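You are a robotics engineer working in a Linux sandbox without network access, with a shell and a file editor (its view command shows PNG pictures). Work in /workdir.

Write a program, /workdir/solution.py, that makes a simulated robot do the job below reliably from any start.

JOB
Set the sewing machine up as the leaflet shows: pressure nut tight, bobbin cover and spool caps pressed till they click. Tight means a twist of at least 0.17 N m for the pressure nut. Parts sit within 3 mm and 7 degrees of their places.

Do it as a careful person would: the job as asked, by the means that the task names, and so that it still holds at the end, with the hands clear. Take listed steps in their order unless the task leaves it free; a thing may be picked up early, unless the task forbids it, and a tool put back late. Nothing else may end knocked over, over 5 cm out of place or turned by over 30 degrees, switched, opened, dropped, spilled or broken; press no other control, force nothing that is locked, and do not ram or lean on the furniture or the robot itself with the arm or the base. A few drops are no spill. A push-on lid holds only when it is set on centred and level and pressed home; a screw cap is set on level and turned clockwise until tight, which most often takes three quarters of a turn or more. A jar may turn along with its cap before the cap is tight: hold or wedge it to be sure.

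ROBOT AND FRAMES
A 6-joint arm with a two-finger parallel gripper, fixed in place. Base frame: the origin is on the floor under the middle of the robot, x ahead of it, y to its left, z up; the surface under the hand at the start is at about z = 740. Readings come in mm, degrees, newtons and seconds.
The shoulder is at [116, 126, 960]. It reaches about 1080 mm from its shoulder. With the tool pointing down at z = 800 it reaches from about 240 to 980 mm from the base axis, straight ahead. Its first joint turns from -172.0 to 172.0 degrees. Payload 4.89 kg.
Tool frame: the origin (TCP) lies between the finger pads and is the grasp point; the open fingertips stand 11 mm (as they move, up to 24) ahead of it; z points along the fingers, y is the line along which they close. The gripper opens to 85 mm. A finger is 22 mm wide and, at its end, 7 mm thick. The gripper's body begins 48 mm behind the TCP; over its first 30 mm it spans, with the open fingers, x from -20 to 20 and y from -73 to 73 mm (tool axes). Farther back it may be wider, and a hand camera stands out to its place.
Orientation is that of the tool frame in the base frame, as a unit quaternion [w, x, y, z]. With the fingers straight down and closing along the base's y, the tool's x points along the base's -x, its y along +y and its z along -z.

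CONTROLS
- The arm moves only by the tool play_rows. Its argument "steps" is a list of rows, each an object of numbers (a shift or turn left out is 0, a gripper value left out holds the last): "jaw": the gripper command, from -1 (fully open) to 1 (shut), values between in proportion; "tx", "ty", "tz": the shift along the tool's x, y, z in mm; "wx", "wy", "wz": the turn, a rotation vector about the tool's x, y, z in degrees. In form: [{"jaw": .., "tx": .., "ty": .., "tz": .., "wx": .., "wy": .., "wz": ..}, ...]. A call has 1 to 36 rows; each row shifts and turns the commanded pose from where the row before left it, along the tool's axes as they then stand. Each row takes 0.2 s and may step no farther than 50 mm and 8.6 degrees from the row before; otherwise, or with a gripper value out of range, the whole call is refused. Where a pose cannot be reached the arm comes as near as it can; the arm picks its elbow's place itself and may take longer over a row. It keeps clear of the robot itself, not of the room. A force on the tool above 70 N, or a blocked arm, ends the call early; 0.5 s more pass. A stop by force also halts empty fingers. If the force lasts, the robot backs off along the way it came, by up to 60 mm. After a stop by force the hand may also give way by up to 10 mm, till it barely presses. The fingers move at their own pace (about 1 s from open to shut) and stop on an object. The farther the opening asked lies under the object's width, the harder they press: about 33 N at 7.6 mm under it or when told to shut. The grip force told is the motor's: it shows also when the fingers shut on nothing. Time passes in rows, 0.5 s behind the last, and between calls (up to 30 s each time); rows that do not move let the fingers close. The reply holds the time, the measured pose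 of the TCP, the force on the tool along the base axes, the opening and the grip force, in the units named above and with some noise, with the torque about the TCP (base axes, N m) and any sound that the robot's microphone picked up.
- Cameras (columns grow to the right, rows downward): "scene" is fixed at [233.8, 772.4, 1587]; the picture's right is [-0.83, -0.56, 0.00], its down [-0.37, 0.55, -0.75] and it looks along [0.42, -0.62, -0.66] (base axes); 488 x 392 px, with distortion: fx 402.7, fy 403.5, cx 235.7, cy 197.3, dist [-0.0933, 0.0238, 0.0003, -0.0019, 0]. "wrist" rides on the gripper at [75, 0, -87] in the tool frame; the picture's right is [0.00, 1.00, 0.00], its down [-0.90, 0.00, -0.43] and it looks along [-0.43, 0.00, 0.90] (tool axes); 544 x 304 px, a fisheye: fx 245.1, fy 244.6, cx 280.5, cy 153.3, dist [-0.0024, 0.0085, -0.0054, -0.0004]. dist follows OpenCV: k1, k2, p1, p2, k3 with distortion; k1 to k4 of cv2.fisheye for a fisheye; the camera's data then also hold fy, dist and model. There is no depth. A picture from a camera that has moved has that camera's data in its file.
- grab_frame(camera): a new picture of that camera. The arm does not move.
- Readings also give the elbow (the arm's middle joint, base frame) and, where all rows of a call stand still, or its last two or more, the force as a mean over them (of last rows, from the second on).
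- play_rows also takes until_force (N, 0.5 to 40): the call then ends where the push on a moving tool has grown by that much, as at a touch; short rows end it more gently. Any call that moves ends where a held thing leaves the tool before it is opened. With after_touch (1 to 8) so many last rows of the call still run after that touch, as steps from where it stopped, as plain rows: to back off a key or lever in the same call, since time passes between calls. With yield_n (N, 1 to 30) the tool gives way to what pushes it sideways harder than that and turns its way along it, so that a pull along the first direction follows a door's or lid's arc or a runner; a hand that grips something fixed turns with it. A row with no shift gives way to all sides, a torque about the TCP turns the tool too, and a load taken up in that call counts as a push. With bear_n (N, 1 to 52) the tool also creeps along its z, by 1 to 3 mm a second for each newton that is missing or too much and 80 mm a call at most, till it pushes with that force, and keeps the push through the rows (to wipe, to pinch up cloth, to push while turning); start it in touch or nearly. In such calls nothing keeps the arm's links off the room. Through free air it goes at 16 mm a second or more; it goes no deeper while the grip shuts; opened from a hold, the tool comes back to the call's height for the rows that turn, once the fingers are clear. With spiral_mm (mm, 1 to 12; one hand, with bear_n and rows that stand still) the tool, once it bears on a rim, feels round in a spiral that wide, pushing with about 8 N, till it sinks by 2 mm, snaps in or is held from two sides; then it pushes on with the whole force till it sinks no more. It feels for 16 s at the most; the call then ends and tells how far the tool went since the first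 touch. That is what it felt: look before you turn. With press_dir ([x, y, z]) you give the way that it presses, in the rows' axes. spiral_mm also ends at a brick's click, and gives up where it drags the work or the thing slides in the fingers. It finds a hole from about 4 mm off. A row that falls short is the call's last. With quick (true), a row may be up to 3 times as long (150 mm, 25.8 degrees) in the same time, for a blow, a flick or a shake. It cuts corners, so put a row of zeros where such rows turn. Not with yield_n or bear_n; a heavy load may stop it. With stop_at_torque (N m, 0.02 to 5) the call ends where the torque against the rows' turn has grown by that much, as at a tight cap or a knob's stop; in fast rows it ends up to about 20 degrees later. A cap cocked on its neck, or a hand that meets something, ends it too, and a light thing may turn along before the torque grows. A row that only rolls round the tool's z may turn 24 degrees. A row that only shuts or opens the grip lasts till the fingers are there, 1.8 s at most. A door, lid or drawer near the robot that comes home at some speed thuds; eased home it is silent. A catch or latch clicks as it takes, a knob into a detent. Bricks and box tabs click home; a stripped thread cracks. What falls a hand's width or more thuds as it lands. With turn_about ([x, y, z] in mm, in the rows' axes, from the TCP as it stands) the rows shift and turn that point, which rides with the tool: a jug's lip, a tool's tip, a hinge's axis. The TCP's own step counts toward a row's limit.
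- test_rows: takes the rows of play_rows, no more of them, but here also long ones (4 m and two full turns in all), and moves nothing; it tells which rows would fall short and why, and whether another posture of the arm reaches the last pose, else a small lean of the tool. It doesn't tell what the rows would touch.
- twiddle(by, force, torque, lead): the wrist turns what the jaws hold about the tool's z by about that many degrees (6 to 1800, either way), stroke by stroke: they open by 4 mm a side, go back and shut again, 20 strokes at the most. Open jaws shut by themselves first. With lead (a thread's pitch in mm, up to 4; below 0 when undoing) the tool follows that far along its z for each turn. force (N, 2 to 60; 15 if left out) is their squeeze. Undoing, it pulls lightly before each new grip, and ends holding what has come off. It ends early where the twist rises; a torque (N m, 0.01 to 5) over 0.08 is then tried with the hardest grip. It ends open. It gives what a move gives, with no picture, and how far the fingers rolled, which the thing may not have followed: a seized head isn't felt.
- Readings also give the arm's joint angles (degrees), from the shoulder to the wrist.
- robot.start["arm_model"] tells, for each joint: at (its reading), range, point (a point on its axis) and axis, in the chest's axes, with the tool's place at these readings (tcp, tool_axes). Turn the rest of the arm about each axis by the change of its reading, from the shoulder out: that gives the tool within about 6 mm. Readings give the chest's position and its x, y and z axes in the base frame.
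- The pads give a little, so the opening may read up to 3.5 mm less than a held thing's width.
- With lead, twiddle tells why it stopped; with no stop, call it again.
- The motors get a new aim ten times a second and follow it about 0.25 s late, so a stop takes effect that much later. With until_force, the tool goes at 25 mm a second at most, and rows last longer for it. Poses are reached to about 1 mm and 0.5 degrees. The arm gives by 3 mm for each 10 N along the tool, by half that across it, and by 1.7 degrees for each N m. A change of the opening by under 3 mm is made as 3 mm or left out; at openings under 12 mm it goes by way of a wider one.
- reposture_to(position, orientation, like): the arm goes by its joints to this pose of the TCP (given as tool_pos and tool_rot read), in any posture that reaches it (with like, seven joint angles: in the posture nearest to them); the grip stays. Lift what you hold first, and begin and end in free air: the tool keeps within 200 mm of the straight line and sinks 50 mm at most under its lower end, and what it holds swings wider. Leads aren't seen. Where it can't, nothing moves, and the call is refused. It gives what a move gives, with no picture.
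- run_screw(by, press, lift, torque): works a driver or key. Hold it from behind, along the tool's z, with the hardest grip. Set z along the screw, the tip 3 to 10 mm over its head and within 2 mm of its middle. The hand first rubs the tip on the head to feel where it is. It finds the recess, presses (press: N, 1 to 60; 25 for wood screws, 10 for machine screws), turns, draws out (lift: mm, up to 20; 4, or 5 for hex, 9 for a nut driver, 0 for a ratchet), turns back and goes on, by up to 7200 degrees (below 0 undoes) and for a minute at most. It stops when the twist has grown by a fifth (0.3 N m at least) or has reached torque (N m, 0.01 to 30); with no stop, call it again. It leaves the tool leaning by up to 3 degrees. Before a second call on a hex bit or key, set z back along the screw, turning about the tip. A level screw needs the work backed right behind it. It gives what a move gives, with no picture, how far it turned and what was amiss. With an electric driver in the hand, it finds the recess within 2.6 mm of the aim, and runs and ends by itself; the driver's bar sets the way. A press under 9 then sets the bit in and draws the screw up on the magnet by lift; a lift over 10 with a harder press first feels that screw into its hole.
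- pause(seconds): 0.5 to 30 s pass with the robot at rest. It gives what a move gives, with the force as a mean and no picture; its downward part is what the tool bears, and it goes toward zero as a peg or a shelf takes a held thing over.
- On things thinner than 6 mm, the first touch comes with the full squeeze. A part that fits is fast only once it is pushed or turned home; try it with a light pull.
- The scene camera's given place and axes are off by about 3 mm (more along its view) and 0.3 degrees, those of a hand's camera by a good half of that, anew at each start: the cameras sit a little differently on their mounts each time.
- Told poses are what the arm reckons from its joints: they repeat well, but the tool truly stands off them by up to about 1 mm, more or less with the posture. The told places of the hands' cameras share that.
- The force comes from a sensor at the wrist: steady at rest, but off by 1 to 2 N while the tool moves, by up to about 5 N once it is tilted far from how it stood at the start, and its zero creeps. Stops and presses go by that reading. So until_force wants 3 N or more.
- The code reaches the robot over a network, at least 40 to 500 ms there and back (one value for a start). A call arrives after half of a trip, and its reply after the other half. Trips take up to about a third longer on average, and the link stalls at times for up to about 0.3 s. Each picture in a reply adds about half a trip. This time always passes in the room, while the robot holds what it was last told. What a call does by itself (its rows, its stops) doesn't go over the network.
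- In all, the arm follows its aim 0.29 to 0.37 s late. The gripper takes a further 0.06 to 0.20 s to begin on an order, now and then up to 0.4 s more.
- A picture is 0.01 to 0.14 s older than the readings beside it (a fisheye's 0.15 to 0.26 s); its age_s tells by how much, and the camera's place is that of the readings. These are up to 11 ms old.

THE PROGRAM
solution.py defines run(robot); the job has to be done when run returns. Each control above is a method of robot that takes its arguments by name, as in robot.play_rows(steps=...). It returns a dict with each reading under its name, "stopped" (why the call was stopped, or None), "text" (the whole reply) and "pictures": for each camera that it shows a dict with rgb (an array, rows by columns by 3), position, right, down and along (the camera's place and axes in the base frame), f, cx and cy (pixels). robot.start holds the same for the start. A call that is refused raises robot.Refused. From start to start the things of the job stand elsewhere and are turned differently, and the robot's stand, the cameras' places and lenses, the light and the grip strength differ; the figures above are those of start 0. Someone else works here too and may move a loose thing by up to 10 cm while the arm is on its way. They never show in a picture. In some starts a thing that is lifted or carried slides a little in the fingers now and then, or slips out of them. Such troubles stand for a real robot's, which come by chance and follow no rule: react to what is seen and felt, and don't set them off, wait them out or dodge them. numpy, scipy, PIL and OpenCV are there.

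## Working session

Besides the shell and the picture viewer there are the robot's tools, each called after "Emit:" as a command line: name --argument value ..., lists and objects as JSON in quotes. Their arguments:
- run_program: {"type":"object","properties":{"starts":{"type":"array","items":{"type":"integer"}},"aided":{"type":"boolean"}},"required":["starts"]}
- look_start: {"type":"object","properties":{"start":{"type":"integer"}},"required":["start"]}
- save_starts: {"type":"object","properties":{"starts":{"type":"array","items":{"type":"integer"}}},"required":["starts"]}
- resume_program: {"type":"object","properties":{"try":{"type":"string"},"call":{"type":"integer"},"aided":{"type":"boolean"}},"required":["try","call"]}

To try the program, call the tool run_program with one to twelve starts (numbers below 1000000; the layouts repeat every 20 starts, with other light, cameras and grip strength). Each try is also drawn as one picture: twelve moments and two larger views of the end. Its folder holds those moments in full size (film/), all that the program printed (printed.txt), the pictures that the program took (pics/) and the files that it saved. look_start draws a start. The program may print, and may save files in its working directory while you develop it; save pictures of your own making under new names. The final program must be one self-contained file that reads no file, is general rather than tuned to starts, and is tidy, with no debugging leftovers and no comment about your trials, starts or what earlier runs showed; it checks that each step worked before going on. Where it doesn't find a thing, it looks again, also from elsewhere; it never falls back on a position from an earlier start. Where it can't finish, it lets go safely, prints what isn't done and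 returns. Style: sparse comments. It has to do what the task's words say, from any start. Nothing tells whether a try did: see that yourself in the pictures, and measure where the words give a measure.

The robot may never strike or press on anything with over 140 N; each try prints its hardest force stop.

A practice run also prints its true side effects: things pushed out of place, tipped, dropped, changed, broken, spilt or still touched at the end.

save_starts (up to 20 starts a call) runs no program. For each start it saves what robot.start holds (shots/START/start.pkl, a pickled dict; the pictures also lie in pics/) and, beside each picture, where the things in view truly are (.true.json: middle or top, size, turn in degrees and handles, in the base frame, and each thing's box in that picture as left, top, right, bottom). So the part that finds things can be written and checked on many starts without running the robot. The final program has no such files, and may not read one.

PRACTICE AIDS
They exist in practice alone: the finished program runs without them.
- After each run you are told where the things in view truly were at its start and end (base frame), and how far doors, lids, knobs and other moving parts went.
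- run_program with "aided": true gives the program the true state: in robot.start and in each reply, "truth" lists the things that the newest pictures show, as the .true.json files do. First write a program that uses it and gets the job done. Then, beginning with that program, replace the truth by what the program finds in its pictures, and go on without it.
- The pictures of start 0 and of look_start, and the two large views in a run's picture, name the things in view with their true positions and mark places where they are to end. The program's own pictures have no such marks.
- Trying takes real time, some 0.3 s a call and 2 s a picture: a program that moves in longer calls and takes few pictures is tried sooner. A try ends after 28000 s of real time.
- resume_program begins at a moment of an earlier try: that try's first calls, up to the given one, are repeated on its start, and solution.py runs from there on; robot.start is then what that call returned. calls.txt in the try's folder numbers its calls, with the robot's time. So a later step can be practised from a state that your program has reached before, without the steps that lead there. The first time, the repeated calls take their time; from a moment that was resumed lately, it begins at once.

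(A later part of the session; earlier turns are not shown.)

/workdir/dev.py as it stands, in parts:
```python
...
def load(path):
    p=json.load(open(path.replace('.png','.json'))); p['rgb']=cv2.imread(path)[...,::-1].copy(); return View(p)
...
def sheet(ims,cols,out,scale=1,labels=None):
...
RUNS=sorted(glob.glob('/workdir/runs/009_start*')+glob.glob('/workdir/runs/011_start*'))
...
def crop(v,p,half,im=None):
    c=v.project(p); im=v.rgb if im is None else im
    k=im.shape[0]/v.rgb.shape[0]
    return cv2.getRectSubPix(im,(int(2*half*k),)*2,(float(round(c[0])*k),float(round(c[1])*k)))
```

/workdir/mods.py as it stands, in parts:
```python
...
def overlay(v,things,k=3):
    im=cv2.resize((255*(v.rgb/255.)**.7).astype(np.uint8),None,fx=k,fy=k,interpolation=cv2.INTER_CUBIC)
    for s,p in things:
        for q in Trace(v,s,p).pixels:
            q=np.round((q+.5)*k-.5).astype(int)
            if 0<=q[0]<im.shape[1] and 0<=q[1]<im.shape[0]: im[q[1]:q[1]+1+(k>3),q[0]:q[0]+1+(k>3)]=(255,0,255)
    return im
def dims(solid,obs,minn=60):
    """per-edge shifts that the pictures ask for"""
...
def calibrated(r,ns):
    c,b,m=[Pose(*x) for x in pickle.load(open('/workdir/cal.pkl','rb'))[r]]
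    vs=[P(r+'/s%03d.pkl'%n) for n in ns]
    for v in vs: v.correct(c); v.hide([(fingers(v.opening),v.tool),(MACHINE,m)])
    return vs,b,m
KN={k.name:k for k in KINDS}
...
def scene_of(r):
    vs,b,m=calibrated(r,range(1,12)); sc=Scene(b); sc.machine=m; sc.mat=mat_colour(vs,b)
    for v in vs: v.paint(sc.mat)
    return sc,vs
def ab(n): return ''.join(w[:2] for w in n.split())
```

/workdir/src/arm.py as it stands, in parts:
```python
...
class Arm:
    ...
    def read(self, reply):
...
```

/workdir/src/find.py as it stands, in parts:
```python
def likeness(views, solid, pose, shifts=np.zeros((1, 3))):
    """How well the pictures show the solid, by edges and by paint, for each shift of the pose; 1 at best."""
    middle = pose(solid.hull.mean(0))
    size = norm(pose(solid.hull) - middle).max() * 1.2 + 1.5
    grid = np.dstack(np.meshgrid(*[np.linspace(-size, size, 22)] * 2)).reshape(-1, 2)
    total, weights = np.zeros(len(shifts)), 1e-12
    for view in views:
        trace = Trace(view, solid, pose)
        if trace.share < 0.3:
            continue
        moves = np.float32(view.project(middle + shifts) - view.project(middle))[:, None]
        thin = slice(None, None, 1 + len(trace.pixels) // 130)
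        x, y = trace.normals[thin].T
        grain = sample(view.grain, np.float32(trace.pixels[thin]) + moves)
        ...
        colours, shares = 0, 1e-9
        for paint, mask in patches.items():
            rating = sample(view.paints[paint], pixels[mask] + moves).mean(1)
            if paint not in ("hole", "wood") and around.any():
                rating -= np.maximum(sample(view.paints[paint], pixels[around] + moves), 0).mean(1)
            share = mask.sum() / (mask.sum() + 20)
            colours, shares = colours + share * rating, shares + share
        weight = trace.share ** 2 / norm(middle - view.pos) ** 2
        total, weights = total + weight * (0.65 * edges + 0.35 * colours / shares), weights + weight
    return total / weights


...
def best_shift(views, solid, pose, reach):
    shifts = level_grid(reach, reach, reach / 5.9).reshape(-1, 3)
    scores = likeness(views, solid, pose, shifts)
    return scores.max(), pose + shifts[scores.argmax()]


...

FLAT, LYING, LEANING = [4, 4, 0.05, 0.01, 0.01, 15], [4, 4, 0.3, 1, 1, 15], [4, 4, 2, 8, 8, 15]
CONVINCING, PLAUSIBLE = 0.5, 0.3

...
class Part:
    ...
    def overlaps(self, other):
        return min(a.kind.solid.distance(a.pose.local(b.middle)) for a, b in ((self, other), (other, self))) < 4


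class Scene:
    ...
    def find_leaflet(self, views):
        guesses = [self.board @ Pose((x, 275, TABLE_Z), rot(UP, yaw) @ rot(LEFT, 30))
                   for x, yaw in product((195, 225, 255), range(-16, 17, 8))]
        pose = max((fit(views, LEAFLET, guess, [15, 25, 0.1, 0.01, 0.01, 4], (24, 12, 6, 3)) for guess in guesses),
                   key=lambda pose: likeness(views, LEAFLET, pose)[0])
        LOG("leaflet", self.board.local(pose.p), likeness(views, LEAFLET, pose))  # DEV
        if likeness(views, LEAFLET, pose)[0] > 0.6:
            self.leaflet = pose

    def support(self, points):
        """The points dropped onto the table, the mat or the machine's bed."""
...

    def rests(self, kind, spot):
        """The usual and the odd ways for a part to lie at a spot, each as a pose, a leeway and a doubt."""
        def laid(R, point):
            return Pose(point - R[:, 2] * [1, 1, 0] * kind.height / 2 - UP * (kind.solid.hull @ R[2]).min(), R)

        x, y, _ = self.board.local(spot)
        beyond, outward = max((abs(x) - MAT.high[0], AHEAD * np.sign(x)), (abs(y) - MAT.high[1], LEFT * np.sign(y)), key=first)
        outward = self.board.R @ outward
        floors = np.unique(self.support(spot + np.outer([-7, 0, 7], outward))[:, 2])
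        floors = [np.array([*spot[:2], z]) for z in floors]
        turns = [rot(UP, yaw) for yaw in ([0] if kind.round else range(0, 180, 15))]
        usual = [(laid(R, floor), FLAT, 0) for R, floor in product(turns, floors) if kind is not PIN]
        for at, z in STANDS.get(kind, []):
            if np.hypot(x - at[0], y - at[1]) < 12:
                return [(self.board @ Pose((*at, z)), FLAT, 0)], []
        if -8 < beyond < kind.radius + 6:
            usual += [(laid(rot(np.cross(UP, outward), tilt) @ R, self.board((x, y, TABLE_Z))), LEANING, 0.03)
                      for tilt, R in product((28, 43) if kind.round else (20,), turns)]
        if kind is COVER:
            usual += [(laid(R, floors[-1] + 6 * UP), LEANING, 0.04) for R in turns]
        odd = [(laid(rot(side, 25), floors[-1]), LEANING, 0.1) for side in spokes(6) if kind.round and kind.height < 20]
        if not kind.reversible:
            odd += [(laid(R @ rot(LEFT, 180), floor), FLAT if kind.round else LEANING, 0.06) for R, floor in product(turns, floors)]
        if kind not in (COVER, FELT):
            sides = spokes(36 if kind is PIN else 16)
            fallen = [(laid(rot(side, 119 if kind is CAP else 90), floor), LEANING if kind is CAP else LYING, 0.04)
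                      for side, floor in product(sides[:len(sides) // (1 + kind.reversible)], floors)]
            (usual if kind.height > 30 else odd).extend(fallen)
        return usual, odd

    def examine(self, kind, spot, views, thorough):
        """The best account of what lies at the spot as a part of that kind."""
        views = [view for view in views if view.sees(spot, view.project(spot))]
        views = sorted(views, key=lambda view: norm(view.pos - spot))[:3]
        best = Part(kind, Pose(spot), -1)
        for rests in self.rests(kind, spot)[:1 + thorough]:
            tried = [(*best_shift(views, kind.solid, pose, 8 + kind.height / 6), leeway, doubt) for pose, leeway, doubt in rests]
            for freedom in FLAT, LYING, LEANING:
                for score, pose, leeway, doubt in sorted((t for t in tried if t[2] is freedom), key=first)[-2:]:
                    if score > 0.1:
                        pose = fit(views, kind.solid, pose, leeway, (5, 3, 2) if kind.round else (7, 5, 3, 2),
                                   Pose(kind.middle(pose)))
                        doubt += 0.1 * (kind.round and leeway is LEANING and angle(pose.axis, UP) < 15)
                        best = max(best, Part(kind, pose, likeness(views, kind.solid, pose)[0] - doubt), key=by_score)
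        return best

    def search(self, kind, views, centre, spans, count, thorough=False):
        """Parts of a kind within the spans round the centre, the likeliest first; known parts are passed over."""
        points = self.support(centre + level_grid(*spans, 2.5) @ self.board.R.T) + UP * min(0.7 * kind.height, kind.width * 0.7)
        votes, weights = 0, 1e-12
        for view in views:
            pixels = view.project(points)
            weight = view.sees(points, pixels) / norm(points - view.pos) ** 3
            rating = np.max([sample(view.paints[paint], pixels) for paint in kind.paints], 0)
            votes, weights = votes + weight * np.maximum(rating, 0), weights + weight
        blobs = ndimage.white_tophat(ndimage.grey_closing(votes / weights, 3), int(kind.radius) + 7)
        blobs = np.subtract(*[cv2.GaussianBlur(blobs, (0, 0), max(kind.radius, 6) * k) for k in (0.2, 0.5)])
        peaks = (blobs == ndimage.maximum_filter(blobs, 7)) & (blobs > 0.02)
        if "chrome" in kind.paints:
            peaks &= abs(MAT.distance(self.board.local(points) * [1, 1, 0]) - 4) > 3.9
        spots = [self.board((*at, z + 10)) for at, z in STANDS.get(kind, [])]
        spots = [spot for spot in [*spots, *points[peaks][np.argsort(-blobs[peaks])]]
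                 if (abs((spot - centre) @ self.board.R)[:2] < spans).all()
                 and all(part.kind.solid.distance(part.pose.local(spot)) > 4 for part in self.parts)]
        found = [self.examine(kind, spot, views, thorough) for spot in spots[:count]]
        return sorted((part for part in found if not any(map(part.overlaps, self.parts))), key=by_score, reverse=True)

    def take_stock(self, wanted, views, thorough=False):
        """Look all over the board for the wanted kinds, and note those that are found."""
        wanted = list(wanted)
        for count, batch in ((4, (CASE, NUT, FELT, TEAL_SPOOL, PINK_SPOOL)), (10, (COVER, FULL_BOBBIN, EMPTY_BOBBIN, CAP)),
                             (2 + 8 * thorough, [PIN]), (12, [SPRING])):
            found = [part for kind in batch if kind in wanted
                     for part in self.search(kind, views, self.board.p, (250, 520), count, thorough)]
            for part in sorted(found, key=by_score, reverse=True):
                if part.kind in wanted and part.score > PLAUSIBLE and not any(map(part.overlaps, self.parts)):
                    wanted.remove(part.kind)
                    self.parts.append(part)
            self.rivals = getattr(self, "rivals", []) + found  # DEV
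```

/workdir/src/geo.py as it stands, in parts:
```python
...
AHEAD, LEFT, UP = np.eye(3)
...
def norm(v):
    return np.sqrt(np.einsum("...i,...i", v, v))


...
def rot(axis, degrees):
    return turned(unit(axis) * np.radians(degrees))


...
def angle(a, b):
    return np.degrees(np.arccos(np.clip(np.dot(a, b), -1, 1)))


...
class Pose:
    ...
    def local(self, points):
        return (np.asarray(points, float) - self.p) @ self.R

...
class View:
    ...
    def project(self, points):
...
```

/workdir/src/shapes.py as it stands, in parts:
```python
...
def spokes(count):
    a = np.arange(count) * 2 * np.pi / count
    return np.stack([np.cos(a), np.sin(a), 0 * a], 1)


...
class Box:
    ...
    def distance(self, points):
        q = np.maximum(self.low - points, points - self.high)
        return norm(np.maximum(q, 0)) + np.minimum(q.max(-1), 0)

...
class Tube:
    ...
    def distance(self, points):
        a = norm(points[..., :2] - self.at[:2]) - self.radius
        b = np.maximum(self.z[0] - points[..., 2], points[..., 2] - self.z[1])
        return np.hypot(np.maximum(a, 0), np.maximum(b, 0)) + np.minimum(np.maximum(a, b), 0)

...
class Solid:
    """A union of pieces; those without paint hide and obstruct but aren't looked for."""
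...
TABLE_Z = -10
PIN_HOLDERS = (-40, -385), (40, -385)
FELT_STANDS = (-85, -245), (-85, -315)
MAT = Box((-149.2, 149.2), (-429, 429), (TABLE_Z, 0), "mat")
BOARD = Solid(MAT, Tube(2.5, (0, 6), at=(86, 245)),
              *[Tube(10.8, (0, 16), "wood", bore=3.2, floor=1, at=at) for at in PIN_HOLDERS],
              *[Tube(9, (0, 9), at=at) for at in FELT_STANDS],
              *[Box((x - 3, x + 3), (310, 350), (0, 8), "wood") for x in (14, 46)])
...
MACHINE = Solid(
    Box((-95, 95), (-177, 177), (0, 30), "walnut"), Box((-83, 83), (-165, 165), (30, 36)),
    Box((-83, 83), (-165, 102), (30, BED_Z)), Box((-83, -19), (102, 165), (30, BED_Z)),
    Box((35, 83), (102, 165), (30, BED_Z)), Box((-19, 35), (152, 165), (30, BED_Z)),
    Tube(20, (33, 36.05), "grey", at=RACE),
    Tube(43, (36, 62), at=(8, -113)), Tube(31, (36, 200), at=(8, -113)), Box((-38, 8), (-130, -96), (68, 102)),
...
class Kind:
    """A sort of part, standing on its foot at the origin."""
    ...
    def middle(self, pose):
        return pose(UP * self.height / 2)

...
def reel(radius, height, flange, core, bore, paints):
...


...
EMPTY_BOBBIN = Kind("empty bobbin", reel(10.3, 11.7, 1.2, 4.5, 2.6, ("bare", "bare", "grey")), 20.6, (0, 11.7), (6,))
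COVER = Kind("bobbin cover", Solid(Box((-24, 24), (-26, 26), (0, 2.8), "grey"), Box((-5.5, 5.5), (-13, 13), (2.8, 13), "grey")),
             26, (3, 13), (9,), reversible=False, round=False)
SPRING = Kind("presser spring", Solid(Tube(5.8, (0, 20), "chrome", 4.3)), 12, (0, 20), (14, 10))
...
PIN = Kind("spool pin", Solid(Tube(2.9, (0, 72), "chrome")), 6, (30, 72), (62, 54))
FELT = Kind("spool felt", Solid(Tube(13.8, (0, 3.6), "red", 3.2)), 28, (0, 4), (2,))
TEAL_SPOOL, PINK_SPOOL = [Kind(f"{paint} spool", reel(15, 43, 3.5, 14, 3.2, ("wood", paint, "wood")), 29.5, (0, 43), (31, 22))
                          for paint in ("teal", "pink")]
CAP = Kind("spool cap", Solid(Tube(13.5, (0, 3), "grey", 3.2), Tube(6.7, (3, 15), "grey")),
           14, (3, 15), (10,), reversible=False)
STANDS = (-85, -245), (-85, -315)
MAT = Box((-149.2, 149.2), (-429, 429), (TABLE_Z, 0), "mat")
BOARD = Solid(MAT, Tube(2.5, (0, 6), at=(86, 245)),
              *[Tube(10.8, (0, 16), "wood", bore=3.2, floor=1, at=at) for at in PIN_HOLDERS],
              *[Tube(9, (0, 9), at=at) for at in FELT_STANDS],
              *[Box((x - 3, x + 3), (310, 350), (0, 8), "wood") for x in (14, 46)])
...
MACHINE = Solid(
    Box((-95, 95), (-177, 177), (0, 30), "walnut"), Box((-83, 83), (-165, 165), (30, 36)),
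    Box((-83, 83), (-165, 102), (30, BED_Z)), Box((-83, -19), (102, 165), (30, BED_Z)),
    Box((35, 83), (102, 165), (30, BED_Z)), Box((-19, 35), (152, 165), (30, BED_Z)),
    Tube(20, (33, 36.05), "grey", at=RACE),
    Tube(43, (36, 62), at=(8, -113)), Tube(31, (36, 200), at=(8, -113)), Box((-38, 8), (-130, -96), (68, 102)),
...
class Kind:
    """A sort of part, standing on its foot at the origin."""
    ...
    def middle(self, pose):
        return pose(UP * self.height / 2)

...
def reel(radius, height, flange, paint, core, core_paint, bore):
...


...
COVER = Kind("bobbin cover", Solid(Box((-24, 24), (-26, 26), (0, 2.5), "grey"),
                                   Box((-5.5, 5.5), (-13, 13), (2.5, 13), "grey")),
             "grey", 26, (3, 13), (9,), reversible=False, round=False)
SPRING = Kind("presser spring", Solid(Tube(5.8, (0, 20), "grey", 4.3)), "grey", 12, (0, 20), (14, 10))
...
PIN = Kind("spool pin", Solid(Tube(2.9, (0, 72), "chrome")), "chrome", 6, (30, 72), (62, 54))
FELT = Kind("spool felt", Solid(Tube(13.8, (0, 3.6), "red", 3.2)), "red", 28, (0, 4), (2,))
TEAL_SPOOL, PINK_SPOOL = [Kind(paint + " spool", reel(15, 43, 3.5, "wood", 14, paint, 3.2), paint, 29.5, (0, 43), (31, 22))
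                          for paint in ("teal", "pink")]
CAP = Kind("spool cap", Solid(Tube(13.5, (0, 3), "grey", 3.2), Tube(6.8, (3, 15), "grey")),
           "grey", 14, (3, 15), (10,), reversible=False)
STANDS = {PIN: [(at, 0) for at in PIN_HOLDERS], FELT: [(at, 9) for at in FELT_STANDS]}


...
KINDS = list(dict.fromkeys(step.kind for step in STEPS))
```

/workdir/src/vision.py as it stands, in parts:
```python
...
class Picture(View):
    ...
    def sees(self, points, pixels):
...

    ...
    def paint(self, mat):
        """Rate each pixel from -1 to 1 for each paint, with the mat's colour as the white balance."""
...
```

```bash
cd /workdir; export OMP_NUM_THREADS=1 OPENBLAS_NUM_THREADS=1; grep -c "^class Kind" src/shapes.py
python3 - <<'EOF'
s=open('src/shapes.py').read()
a=s.index("\nSTANDS = (-85"); b=s.index("\nSTANDS = {")
open('src/shapes.py','w').write(s[:a]+s[b:])
EOF
grep -c "^class Kind" src/shapes.py; python3 t_stock.py | paste - - | sed 's/leaflet \[[^]]*\]//'
```

```text
2
1
22  [0.71] 6s	boca65(!e1.1 a8 t45) fubo65/52 boco71 MISS prsp [('fubo', -1), ('embo', (0.14)), ('prsp', (0.35))] prnu77 embo72/59 sppi42 MISS sppi [('sppi', (0.17))] spfe84 spfe82 tesp56 pisp66 spca77 spca81 FP prsp 0.38 [ -95. -162.   10.]
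25  [0.78] 5s	boca71(!e0.9 a8 t31) fubo65/49 boco74 prsp30 prnu76 embo71/60 sppi44 sppi32 spfe84 spfe80 tesp58 pisp60 spca80 spca75 FP boco 0.29 [245. 291.   2.]
26  [0.72] 5s	boca73 fubo57 boco73 prsp39 prnu78 embo46/36 sppi45 sppi31 spfe85 spfe81 tesp60 pisp65 spca71 spca76/31 FP boco 0.35 [-258.  171.   -4.]
23  [0.8] 5s	boca66(!e1.7 a10 t30) fubo56/35 boco74 prsp39 prnu76 embo68/55 MISS sppi [('sppi', (0.22))] sppi31 spfe82 spfe79 tesp50 pisp61 spca78 spca70 FP boco 0.3 [261.  91.   2.]
27  [0.73] 5s	boca73 fubo60/45 boco77 prsp36 prnu84 embo66/54 sppi56 sppi34 spfe86 spfe83 tesp63 pisp71 spca72 spca69 FP boco 0.29 [203. 112.  -3.]
28  [0.47] 5s	boca74 fubo58/42 boco75 MISS prsp [('fubo', -1), ('embo', (-0.02)), ('prsp', (0.27))] prnu85 embo68/51 sppi42 MISS sppi [('sppi', (0.27))] spfe84 spfe80 tesp56 pisp67 spca78 spca73 FP prsp 0.33 [ -95. -143.   10.]
29  [0.74] 5s	boca74 fubo62/45 boco71 prsp38 prnu84 embo72/60 sppi38 sppi40 spfe86 spfe82 tesp58 pisp67 spca74/31 spca79 FP boco 0.31 [-255.  488.    2.]
32  [0.76] 5s	boca79 fubo59/36 boco82 prsp37 prnu85 embo73/58 sppi45 MISS sppi [('sppi', (0.26))] spfe85 spfe82 tesp65 pisp57 spca50 spca69 FP prsp 0.32 [178. 479.  -0.]
33  [0.8] 6s	boca74 fubo65/59 boco74 MISS prsp [('prsp', (0.19))] prnu81 embo78/68 sppi44 MISS sppi [('sppi', (0.23))] spfe86 spfe84 tesp50(!e3.3 a1 t90) pisp73 spca76 spca82/30 FP boco 0.34 [189. 134.  -3.]
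34  [0.47] 5s	boca74 fubo67/53 boco76 prsp41 prnu80 embo68/56 sppi41 MISS sppi [('sppi', (0.24))] spfe86 spfe83 tesp63 pisp62 spca80 spca75 FP boco 0.3 [-258. -197.   -4.]
35  [0.61] 5s	boca80 fubo66/49 boco81 prsp41 prnu79 embo74/66 sppi32 MISS sppi [('sppi', (0.29))] spfe87 spfe84 tesp51(!e2.6 a1 t90) pisp70 spca57 spca78 FP prsp 0.35 [ 89. -93.  40.]
36  [0.83] 6s	boca74 fubo39(!e3.4 a-11 t45) boco61 prsp41 prnu74 embo64/49 sppi34 sppi32 spfe82 spfe78 tesp51 pisp64 spca79 spca70 FP boco 0.3 [239. 110.  -3.]
37  [0.81] 5s	boca69 fubo62/53 boco73 prsp37 prnu75 embo71/57 sppi40 sppi32 spfe85 spfe82 tesp60 pisp62 spca78 spca80 FP boco 0.32 [204. 341.  -4.]
38  [0.78] 5s	boca66(!e0.6 a7 t40) fubo61/37 boco72 prsp39 prnu79 embo70/60 sppi45 MISS sppi [('sppi', (0.3))] spfe85 spfe82 tesp59 pisp63 spca64 spca70 FP boco 0.34 [-259. -138.   -4.]
40  [0.75] 5s	boca71 fubo65/50 boco71 prsp34 prnu62 embo64/58 sppi49 sppi32 spfe84 spfe81 tesp45 pisp63 spca70 spca71 FP boco 0.42 [-259.  473.   -3.]
```

```bash
cd /workdir; export OMP_NUM_THREADS=1 OPENBLAS_NUM_THREADS=1
python3 - <<'EOF'
s=open('src/find.py').read()
s=s.replace('''                        best = max(best, Part(kind''','''                        doubt += 0.25 * (MACHINE.distance(self.machine.local(pose(kind.solid.hull))).min() < -3)
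                        best = max(best, Part(kind''')
s=s.replace("product((195, 225, 255), range(-16, 17, 8))]","product((200, 245), (245, 300), range(-16, 17, 8))]").replace("Pose((x, 275, TABLE_Z), rot(UP, yaw)","Pose((x, y, TABLE_Z), rot(UP, yaw)").replace("for x, yaw in product","for x, y, yaw in product")
s=s.replace("total, weights = np.zeros(len(shifts)), 1e-12","total, weights, shown = np.zeros(len(shifts)), 1e-12, 0")
s=s.replace("weights + weight\n    return total / weights","weights + weight\n        shown += trace.share\n    return total / weights * min(0.4 + shown, 1)")
s=s.replace("(250, 520)","(230, 500)")
open('src/find.py','w').write(s)
EOF
cat > t_close.py <<'EOF'
from mods import *
import time,multiprocessing
O=pickle.load(open('parts.pkl','rb'))
def go(r):
    sc,_=scene_of(r); out=[]
    mine={ns:(Part(KN[n],Pose(p,R)),t) for (rr,ns),(n,t,p,R) in O.items() if rr==r}
    fixed=[Part(k,sc.board@Pose((*at,z))) for k,L in STANDS.items() for at,z in L]
    for ns,(p,t) in mine.items():
        if len(sys.argv)>1 and ab(p.kind.name) not in sys.argv: continue
        vs=calibrated(r,ns)[0]
        for v in vs: v.paint(sc.mat)
        sc.parts=[q for q in [q for q,_ in mine.values()]+fixed if not q.overlaps(p)]
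        for n,use in zip(ns,(vs[:1],vs[1:])):
            F=sc.search(p.kind,use,p.middle+[3,2,0],(120,120),5,True)
            good=[f for f in F if norm(f.middle-p.middle)<10]; bad=[f.score for f in F if norm(f.middle-p.middle)>=10]
            g=good[0] if good else Part(p.kind,p.pose+9,0)
            out.append((p.kind.name,r[-2:],n,g.score,max(bad+[0]),norm(g.middle-(p.middle if t['tilt']==0 else t['centre'])),min(angle(g.pose.axis,UP),angle(g.pose.axis,-UP) if p.kind.reversible else 999)-t['tilt'],t['tilt'],crop(use[0],p.middle,44,overlay(use[0],[(p.kind.solid,g.pose)]))))
    return out
with multiprocessing.Pool(2) as pool: A=sum(pool.map(go,RUNS),[])
bad=[]
for k in KINDS:
    L=[a for a in A if a[0]==k.name]
    if not L: continue
    X=np.array([a[3:8] for a in L]); W=[a for a in L if a[5]>(1 if a[7]==0 else 2) or abs(a[6])>7 or a[3]<a[4]+.05]; bad+=W
    print(ab(k.name),'score',np.percentile(X[:,0],[0,10,50]),'fp',np.percentile(X[:,1],[90,100]),'err',np.percentile(X[:,2],[50,90]),*['%s.%d(%.2f/%.2f e%.1f a%.0f t%d)'%a[1:8] for a in W])
if bad: sheet([a[8] for a in bad[:18]],6,'v/a.png',1,['%s.%d'%a[1:3] for a in bad])
EOF
python3 t_close.py
```

```text
boca score [0.74 0.77 0.82] fp [0.46 0.5 ] err [0.27 2.17] 22.31(0.85/0.19 e5.9 a-2 t44) 25.25(0.87/0.36 e2.4 a-0 t31) 38.24(0.85/0.46 e1.4 a-15 t40) 38.25(0.78/0.33 e4.0 a-3 t40)
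fubo score [0.73 0.75 0.79] fp [0.2  0.26] err [0.28 1.94] 22.26(0.75/0.01 e8.9 a28 t0) 28.27(0.81/0.10 e1.8 a17 t0) 36.26(0.84/0.00 e2.8 a-20 t45)
boco score [0.   0.32 0.79] fp [0.71 0.88] err [ 7.56 12.61] 22.28(0.90/0.00 e7.6 a158 t11) 22.29(0.00/0.86 e16.8 a-0 t11) 25.30(0.86/0.39 e7.5 a178 t0) 25.31(0.85/0.00 e8.2 a179 t0) 26.35(0.75/0.38 e7.5 a179 t0) 27.34(0.88/0.00 e7.8 a179 t0) 27.35(0.83/0.00 e7.7 a179 t0) 28.34(0.84/0.00 e7.2 a179 t0) 28.35(0.82/0.00 e7.7 a179 t0) 29.30(0.80/0.00 e8.5 a165 t8) 29.31(0.83/0.00 e8.5 a164 t8) 32.34(0.79/0.00 e7.3 a179 t0) 32.35(0.78/0.00 e6.9 a177 t0) 34.31(0.76/0.15 e7.3 a178 t0) 35.26(0.89/0.00 e7.1 a178 t0) 35.27(0.88/0.42 e7.6 a179 t0) 36.28(0.00/0.82 e17.6 a0 t14) 36.29(0.64/0.00 e5.1 a159 t14) 37.32(0.79/0.60 e2.7 a-1 t20) 37.33(0.00/0.88 e17.8 a-3 t20) 38.34(0.74/0.00 e7.7 a178 t0) 40.34(0.86/0.00 e7.3 a178 t0) 40.35(0.82/0.00 e7.7 a178 t0)
prsp score [0.   0.18 0.5 ] fp [0.55 0.6 ] err [0.39 8.54] 22.35(0.00/0.59 e15.6 a0 t0) 25.35(0.59/0.60 e0.3 a0 t0) 32.30(0.36/0.24 e1.5 a0 t0) 36.30(0.00/0.60 e15.6 a0 t0) 36.31(0.50/0.50 e0.4 a0 t0) 37.29(0.45/0.45 e0.2 a0 t0) 38.29(0.40/0.00 e1.1 a0 t0) 40.32(0.00/0.47 e15.6 a0 t0)
prnu score [0.79 0.82 0.84] fp [0. 0.] err [0.29 0.43]
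embo score [0.65 0.7  0.74] fp [0.32 0.38] err [0.25 6.24] 26.24(0.87/0.19 e2.8 a-11 t36) 26.25(0.73/0.19 e7.4 a-8 t36) 35.30(0.82/0.18 e8.3 a29 t0) 35.31(0.70/0.13 e7.6 a30 t0) 37.26(0.80/0.34 e3.6 a26 t0)
sppi score [0.   0.2  0.37] fp [0.22 0.43] err [0.71 5.58] 22.14(0.17/0.16 e0.5 a0 t0) 25.14(0.39/0.23 e1.1 a0 t0) 26.14(0.44/0.10 e5.5 a0 t0) 26.15(0.32/0.43 e0.5 a0 t0) 23.14(0.28/0.00 e5.6 a0 t0) 23.15(0.00/0.22 e15.6 a0 t0) 29.14(0.16/0.00 e5.6 a0 t0) 32.14(0.31/0.13 e5.4 a0 t0) 34.14(0.20/0.00 e4.9 a0 t0) 36.16(0.27/0.15 e5.3 a0 t0) 37.12(0.32/0.00 e5.2 a0 t0) 38.12(0.24/0.00 e5.6 a0 t0) 40.14(0.35/0.00 e5.6 a0 t0)
spfe score [0.83 0.84 0.87] fp [0. 0.] err [0.28 0.41]
tesp score [0.   0.   0.65] fp [0.64 0.79] err [ 0.27 15.59] 26.22(0.00/0.79 e15.6 a0 t0) 26.23(0.00/0.64 e15.6 a0 t0) 23.21(0.00/0.69 e15.6 a0 t0) 33.12(0.44/0.00 e3.7 a-1 t90) 34.13(0.00/0.61 e15.6 a0 t0) 36.12(0.40/0.00 e2.5 a-1 t90) 37.22(0.00/0.78 e15.6 a0 t0)
pisp score [0.   0.59 0.71] fp [0.08 0.81] err [0.33 1.95] 28.13(0.00/0.59 e15.6 a0 t0) 38.22(0.00/0.81 e15.6 a0 t0) 40.17(0.57/0.00 e2.7 a-2 t90)
spca score [0.65 0.72 0.78] fp [0.41 0.84] err [0.2  1.04] 23.16(0.78/0.82 e0.2 a0 t0) 23.17(0.77/0.79 e0.1 a0 t0) 32.21(0.67/0.00 e3.4 a0 t41) 35.21(0.73/0.00 e2.2 a1 t30) 37.14(0.79/0.83 e0.2 a0 t0) 37.15(0.78/0.84 e0.2 a0 t0) 38.16(0.76/0.14 e2.1 a6 t28) 38.21(0.69/0.39 e2.0 a0 t43)
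```

View /workdir/v/a.png

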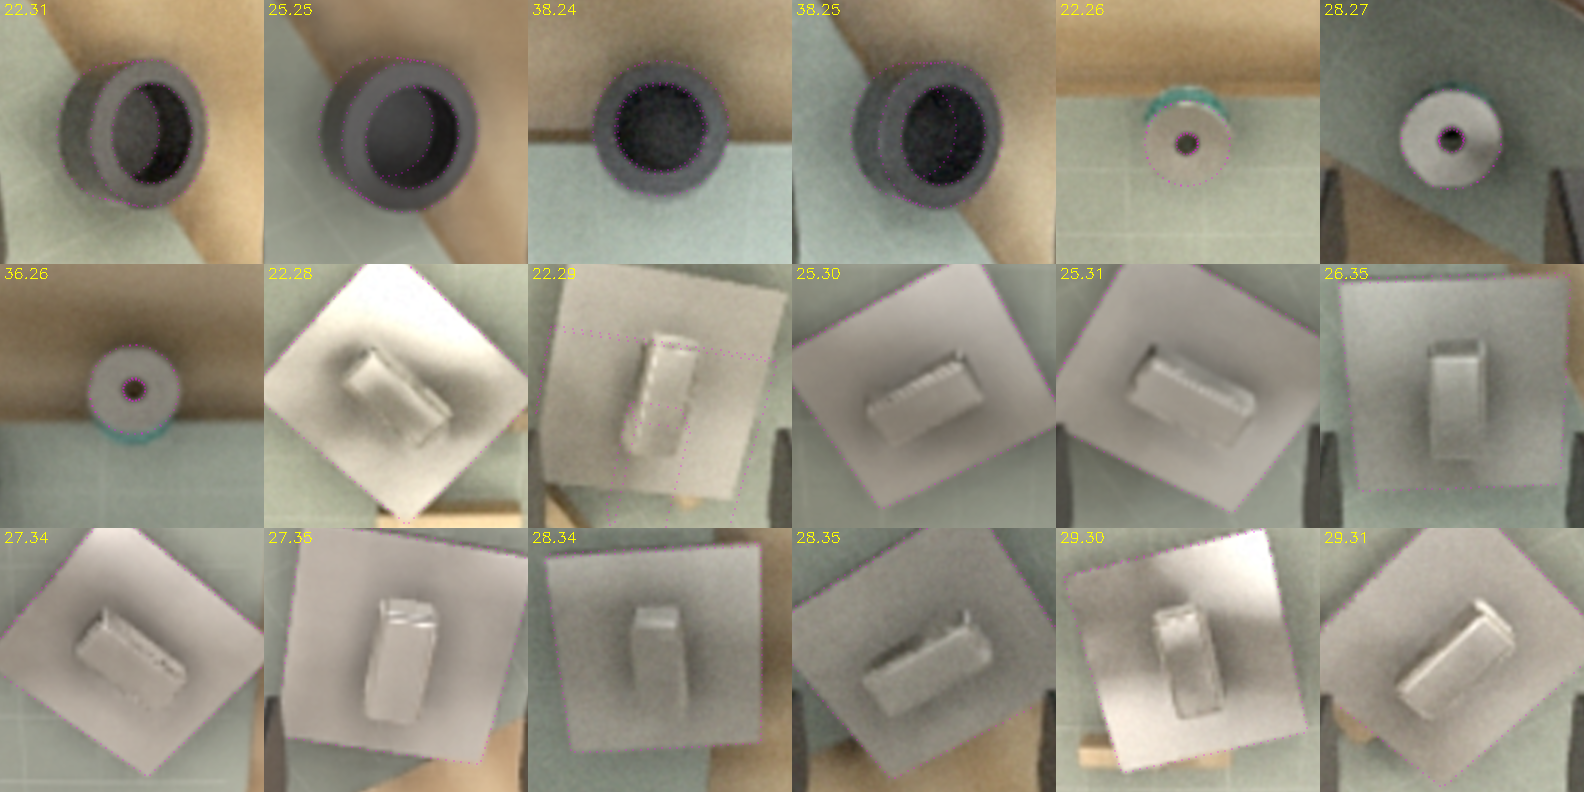

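```bash
cd /workdir; export OMP_NUM_THREADS=1 OPENBLAS_NUM_THREADS=1
python3 - <<'EOF'
s=open('src/find.py').read()
a=s.index("    def examine("); b=s.index("    def search(")
s=s[:a]+'''    def unrest(self, kind, pose):
        """By how many mm a part would sink in, or lack support on some side."""
        points = pose(kind.solid.hull)
        flat = self.board.local(points)
        gaps = np.min([flat[:, 2] - TABLE_Z, BOARD.distance(flat), MACHINE.distance(self.machine.local(points))], 0)
        sides = (points - kind.middle(pose)) @ spokes(8).T > -3
        return max(-gaps.min(), *[gaps[side].min() - 1 for side in sides.T])

    def examine(self, kind, spot, views, thorough):
        """The best account of what lies at the spot as a part of that kind."""
        views = [view for view in views if view.sees(spot, view.project(spot))]
        views = sorted(views, key=lambda view: norm(view.pos - spot))[:3]
        tried = [(*best_shift(views, kind.solid, pose, 1 if leeway is STOOD else 8 + kind.height / 4), leeway, doubt)
                 for pose, leeway, doubt in self.rests(kind, spot) if thorough or doubt < ODD]
        best = Part(kind, Pose(spot), -1)
        for way in {t[2:] for t in tried}:
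            for score, pose, leeway, doubt in sorted((t for t in tried if t[2:] == way), key=first)[-2:]:
                if score > 0.08:
                    pose = fit(views, kind.solid, pose, leeway, (5, 3, 2) if kind.round else (7, 5, 3, 2), Pose(kind.middle(pose)))
                    if leeway is not STOOD:
                        doubt += np.clip(0.05 * (self.unrest(kind, pose) - 1), 0, 0.25)
                    best = max(best, Part(kind, pose, likeness(views, kind.solid, pose)[0] - doubt), key=by_score)
        return best

'''+s[b:]
a=s.index("    def rests("); b=s.index("    def unrest(")
s=s[:a]+'''    def rests(self, kind, spot):
        """The ways for a part to lie at a spot, each as a pose, a leeway and a doubt."""
        def laid(R, z):
            return Pose([*spot[:2], z - (kind.solid.hull @ R[2]).min()] - R[:, 2] * [1, 1, 0] * kind.height / 2, R)

        x, y, _ = self.board.local(spot)
        for at, z in STANDS.get(kind, []):
            if np.hypot(x - at[0], y - at[1]) < 12:
                return [(self.board @ Pose((*at, z)), STOOD, -0.1)]
        beyond, outward = max((abs(x) - MAT.high[0], AHEAD * np.sign(x)), (abs(y) - MAT.high[1], LEFT * np.sign(y)), key=first)
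        outward = self.board.R @ outward
        floors = np.unique(self.support(spot + np.outer([-1, 0, 1], outward) * (kind.radius + 4))[:, 2])
        turns = [rot(UP, yaw) for yaw in ([0] if kind.round else range(0, 180, 15))]
        ways = [(laid(R, z), FLAT, 0) for R, z in product(turns, floors) if kind is not PIN]
        if kind.height < 20:
            if -8 < beyond < kind.radius + 8:
                ways += [(laid(rot(np.cross(UP, outward), tilt) @ R, floors[0]), LEANING, 0.02)
                         for tilt, R in product((28, 43) if kind.round else [20], turns)]
            ways += ([(laid(rot(side, 25), floors[-1]), LEANING, 0.08) for side in spokes(6)] if kind.round else
                     [(laid(R, floors[-1] + 6), LEANING, 0.03) for R in turns])
        if not kind.reversible:
            ways += [(laid(R @ rot(LEFT, 180), z), *((FLAT, ODD) if kind.round else (LEANING, 0.12)))
                     for R, z in product(turns, floors)]
        if kind not in (COVER, FELT):
            sides = spokes(36 if kind is PIN else 16)
            tilt, leeway = (119, LEANING) if kind is CAP else (90, LYING)
            ways += [(laid(rot(side, tilt), z), leeway, 0 if kind in SPOOLS else ODD + 0.01)
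                     for side, z in product(sides[:len(sides) // (1 + kind.reversible)], floors)]
        return ways

'''+s[b:]
s=s.replace("CONVINCING, PLAUSIBLE = 0.5, 0.3","STOOD = 0.15, 0.15, 0.05, 0.15, 0.15, 0.01\nCONVINCING, PLAUSIBLE, ODD = 0.5, 0.3, 0.05")
s=s.replace("= [4, 4, 0.05, 0.01, 0.01, 15], [4, 4, 0.3, 1, 1, 15], [4, 4, 2, 8, 8, 15]","= (4, 4, 0.03, 0.01, 0.01, 15), (4, 4, 0.2, 0.3, 0.3, 15), (4, 4, 2, 8, 8, 15)")
open('src/find.py','w').write(s)
s=open('src/shapes.py').read()
s=s.replace('''TEAL_SPOOL, PINK_SPOOL = [Kind(f"{paint} spool", reel(15, 43, 3.5, 14, 3.2, ("wood", paint, "wood")), 29.5, (0, 43), (31, 22))
                          for paint in ("teal", "pink")]''','''TEAL_SPOOL, PINK_SPOOL = SPOOLS = [
    Kind(f"{paint} spool", reel(15, 43, 4, 14, 3.2, ("wood", paint, "wood")), 29.5, (0, 43), (31, 22))
    for paint in ("teal", "pink")]''')
open('src/shapes.py','w').write(s)
s=open('t_close.py').read()
s=s.replace("zip(ns,(vs[:1],vs[1:]))","zip(ns,(vs,))").replace("g=good[0] if good else Part(p.kind,p.pose+9,0)","g=good[0] if good else F[0] if F else Part(p.kind,p.pose+9,0)").replace("if norm(f.middle-p.middle)>=10]","if norm(f.middle-p.middle)>=10 and not any(u['name']==p.kind.name and norm(f.middle-u['centre'])<5 for u in vs[0].r['truth'])]")
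open('t_close.py','w').write(s)
EOF
python3 t_close.py | cut -c1-420
```

```text
boca score [0.76 0.76 0.79] fp [0.43 0.43] err [0.05 0.59]
fubo score [0.73 0.73 0.78] fp [0.06 0.24] err [0.08 1.28]
boco score [0.67 0.7  0.75] fp [0.34 0.76] err [0.16 2.64] 27.34(0.78/0.00 e2.0 a0 t0) 35.26(0.78/0.25 e2.7 a1 t0) 36.28(0.71/0.00 e2.2 a-0 t14) 37.32(0.76/0.76 e7.7 a141 t20)
prsp score [0.44 0.46 0.5 ] fp [0.41 0.56] err [0.05 0.37] 36.30(0.45/0.56 e0.2 a0 t0)
prnu score [0.81 0.82 0.84] fp [0. 0.] err [0.21 0.23]
embo score [0.68 0.7  0.72] fp [0.3  0.37] err [0.06 0.09]
sppi score [0.31 0.41 0.46] fp [0.   0.09] err [0.17 0.27]
spfe score [0.95 0.96 0.97] fp [0. 0.] err [0.31 0.38]
tesp score [0.63 0.65 0.67] fp [0. 0.] err [0.25 0.58]
pisp score [0.66 0.7  0.72] fp [0.09 0.33] err [0.12 1.08]
spca score [0.69 0.73 0.78] fp [0.24 0.41] err [0.02 0.9 ]
```

View /workdir/v/a.png

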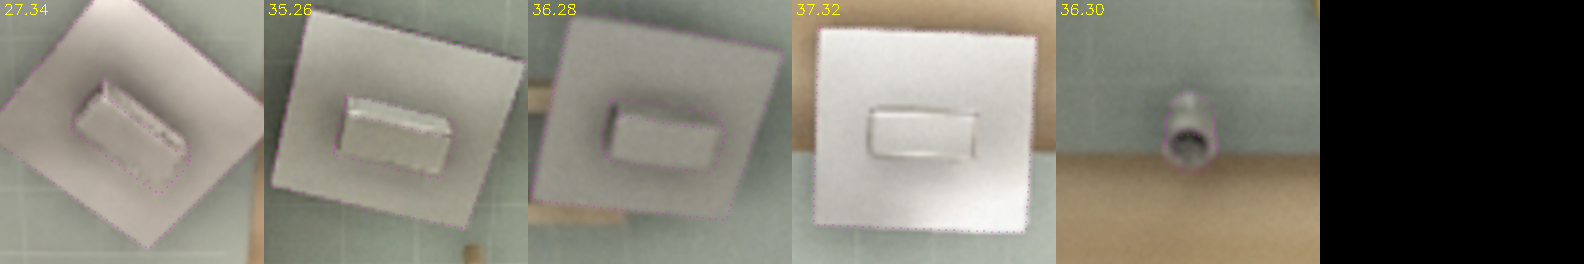

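```bash
cd /workdir; export OMP_NUM_THREADS=1 OPENBLAS_NUM_THREADS=1
python3 - <<'EOF'
s=open('src/shapes.py').read()
s=s.replace('''Solid(Box((-24, 24), (-26, 26), (0, 2.8), "grey"), Box((-5.5, 5.5), (-13, 13), (2.8, 13), "grey")),''','''Solid(Box((-22, 22), (-24, 24), (0, 2.4)), Box((-24, 24), (-26, 26), (2.4, 2.8), "grey"),
                                   Box((-5.5, 5.5), (-13, 13), (2.8, 12.6), "grey")),''')
open('src/shapes.py','w').write(s)
s=open('src/find.py').read()
s=s.replace("(LEANING, 0.12)","(LEANING, 0.2)")
open('src/find.py','w').write(s)
s=open('t_close.py').read()
s=s.replace("            g=good[0]","            for f in F:\n                if f.score in bad and f.score>.33 and p.kind is SPRING: print('FP',r[-2:],n,round(f.score,2),sc.board.local(f.middle),angle(f.pose.axis,UP).round(),[q.kind.name for q in sc.parts if norm(q.middle-f.middle)<45])\n            g=good[0]")
open('t_close.py','w').write(s)
EOF
python3 t_close.py boco prsp | cut -c1-420
```

```text
FP 22 34 0.38 [ 30.17 312.83   5.83] 90.0 ['bobbin cover']
FP 35 24 0.37 [-243.46  -18.92   -4.2 ] 90.0 []
FP 35 24 0.35 [-244.14    3.74   -4.22] 90.0 []
FP 36 30 0.56 [ 27.85 333.24   5.78] 90.0 ['bobbin cover']
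FP 34 26 0.42 [-243.65   83.81   -4.2 ] 90.0 []
FP 34 26 0.39 [-243.72   71.38   -4.2 ] 90.0 []
boco score [0.72 0.74 0.76] fp [0.29 0.34] err [0.64 2.41] 26.34(0.75/0.34 e2.4 a1 t0) 27.34(0.82/0.00 e2.1 a0 t0) 35.26(0.81/0.22 e2.5 a0 t0) 36.28(0.75/0.00 e2.4 a0 t14) 37.32(0.76/0.00 e2.3 a-3 t20)
prsp score [0.44 0.46 0.5 ] fp [0.41 0.56] err [0.05 0.37] 36.30(0.45/0.56 e0.2 a0 t0)
```

```bash
cd /workdir; export OMP_NUM_THREADS=1 OPENBLAS_NUM_THREADS=1
cat > t.py <<'EOF'
from mods import *
O=pickle.load(open('parts.pkl','rb')); obs=[]
plate=Solid(Box((-24,24),(-26,26),(3.8,4),'grey')); top=Solid(Box((-5.3,5.3),(-12.8,12.8),(12.4,12.6),'grey'))
for (r,ns),(n,t,p,R) in O.items():
    if n=='bobbin cover' and t['tilt']==0:
        vs,b,m=calibrated(r,(*ns,1,2)); p=Pose(p,R)
        q=fit(vs,plate,p,[4,4,3,.01,.01,5],(3,2,2)); h=fit(vs,top,q,[.01,.01,3,.01,.01,.01],(3,2))
        print(r[-2:],(q.p-t['centre'])[:2],'plate top',(q.p-b.p)[2].round(1)+4,'handle top',(h.p-b.p)[2].round(1)+12.6,t['centre'][2],t['foot_top_z']); obs+=[(v,q) for v in vs[:2]]
dims(plate,obs,400)
EOF
python3 t.py
```

```text
25 [0.23 1.2 ] plate top 4.6 handle top 12.0 756.0 [750.0, 763.0]
26 [-0.8  0.7] plate top 5.1 handle top 14.0 756.0 [750.0, 763.0]
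27 [ 0.37 -0.16] plate top 4.8 handle top 12.4 756.0 [750.0, 763.0]
28 [0.66 0.28] plate top 5.0 handle top 12.4 756.0 [750.0, 763.0]
32 [0.33 0.82] plate top 5.1 handle top 13.6 756.0 [750.0, 763.0]
34 [0.4  0.03] plate top 4.7 handle top 13.299999999999999 756.0 [750.0, 763.0]
35 [ 0.41 -0.05] plate top 4.9 handle top 14.2 756.0 [750.0, 763.0]
38 [-0.29  0.34] plate top 4.6 handle top 12.1 756.0 [750.0, 763.0]
40 [-0.06  0.64] plate top 5.0 handle top 12.799999999999999 756.0 [750.0, 763.0]
   0 x=-24.0 z=3.8 441 [-0.01  0.1 ] trust 0.75 rms 0.24
   0 x=-24.0 z=4.0 494 [-0.   -0.09] trust 0.75 rms 0.24
   0 x=24.0 z=3.8 472 [0.01 0.06] trust 0.76 rms 0.21
   0 x=24.0 z=4.0 472 [ 0.   -0.12] trust 0.76 rms 0.21
   0 y=-26.0 z=3.8 428 [-0.04 -0.04] trust 0.75 rms 0.23
   0 y=-26.0 z=4.0 451 [-0.03 -0.21] trust 0.75 rms 0.25
   0 y=26.0 z=3.8 404 [0.   0.03] trust 0.76 rms 0.19
   0 y=26.0 z=4.0 455 [ 0.   -0.11] trust 0.76 rms 0.20
```

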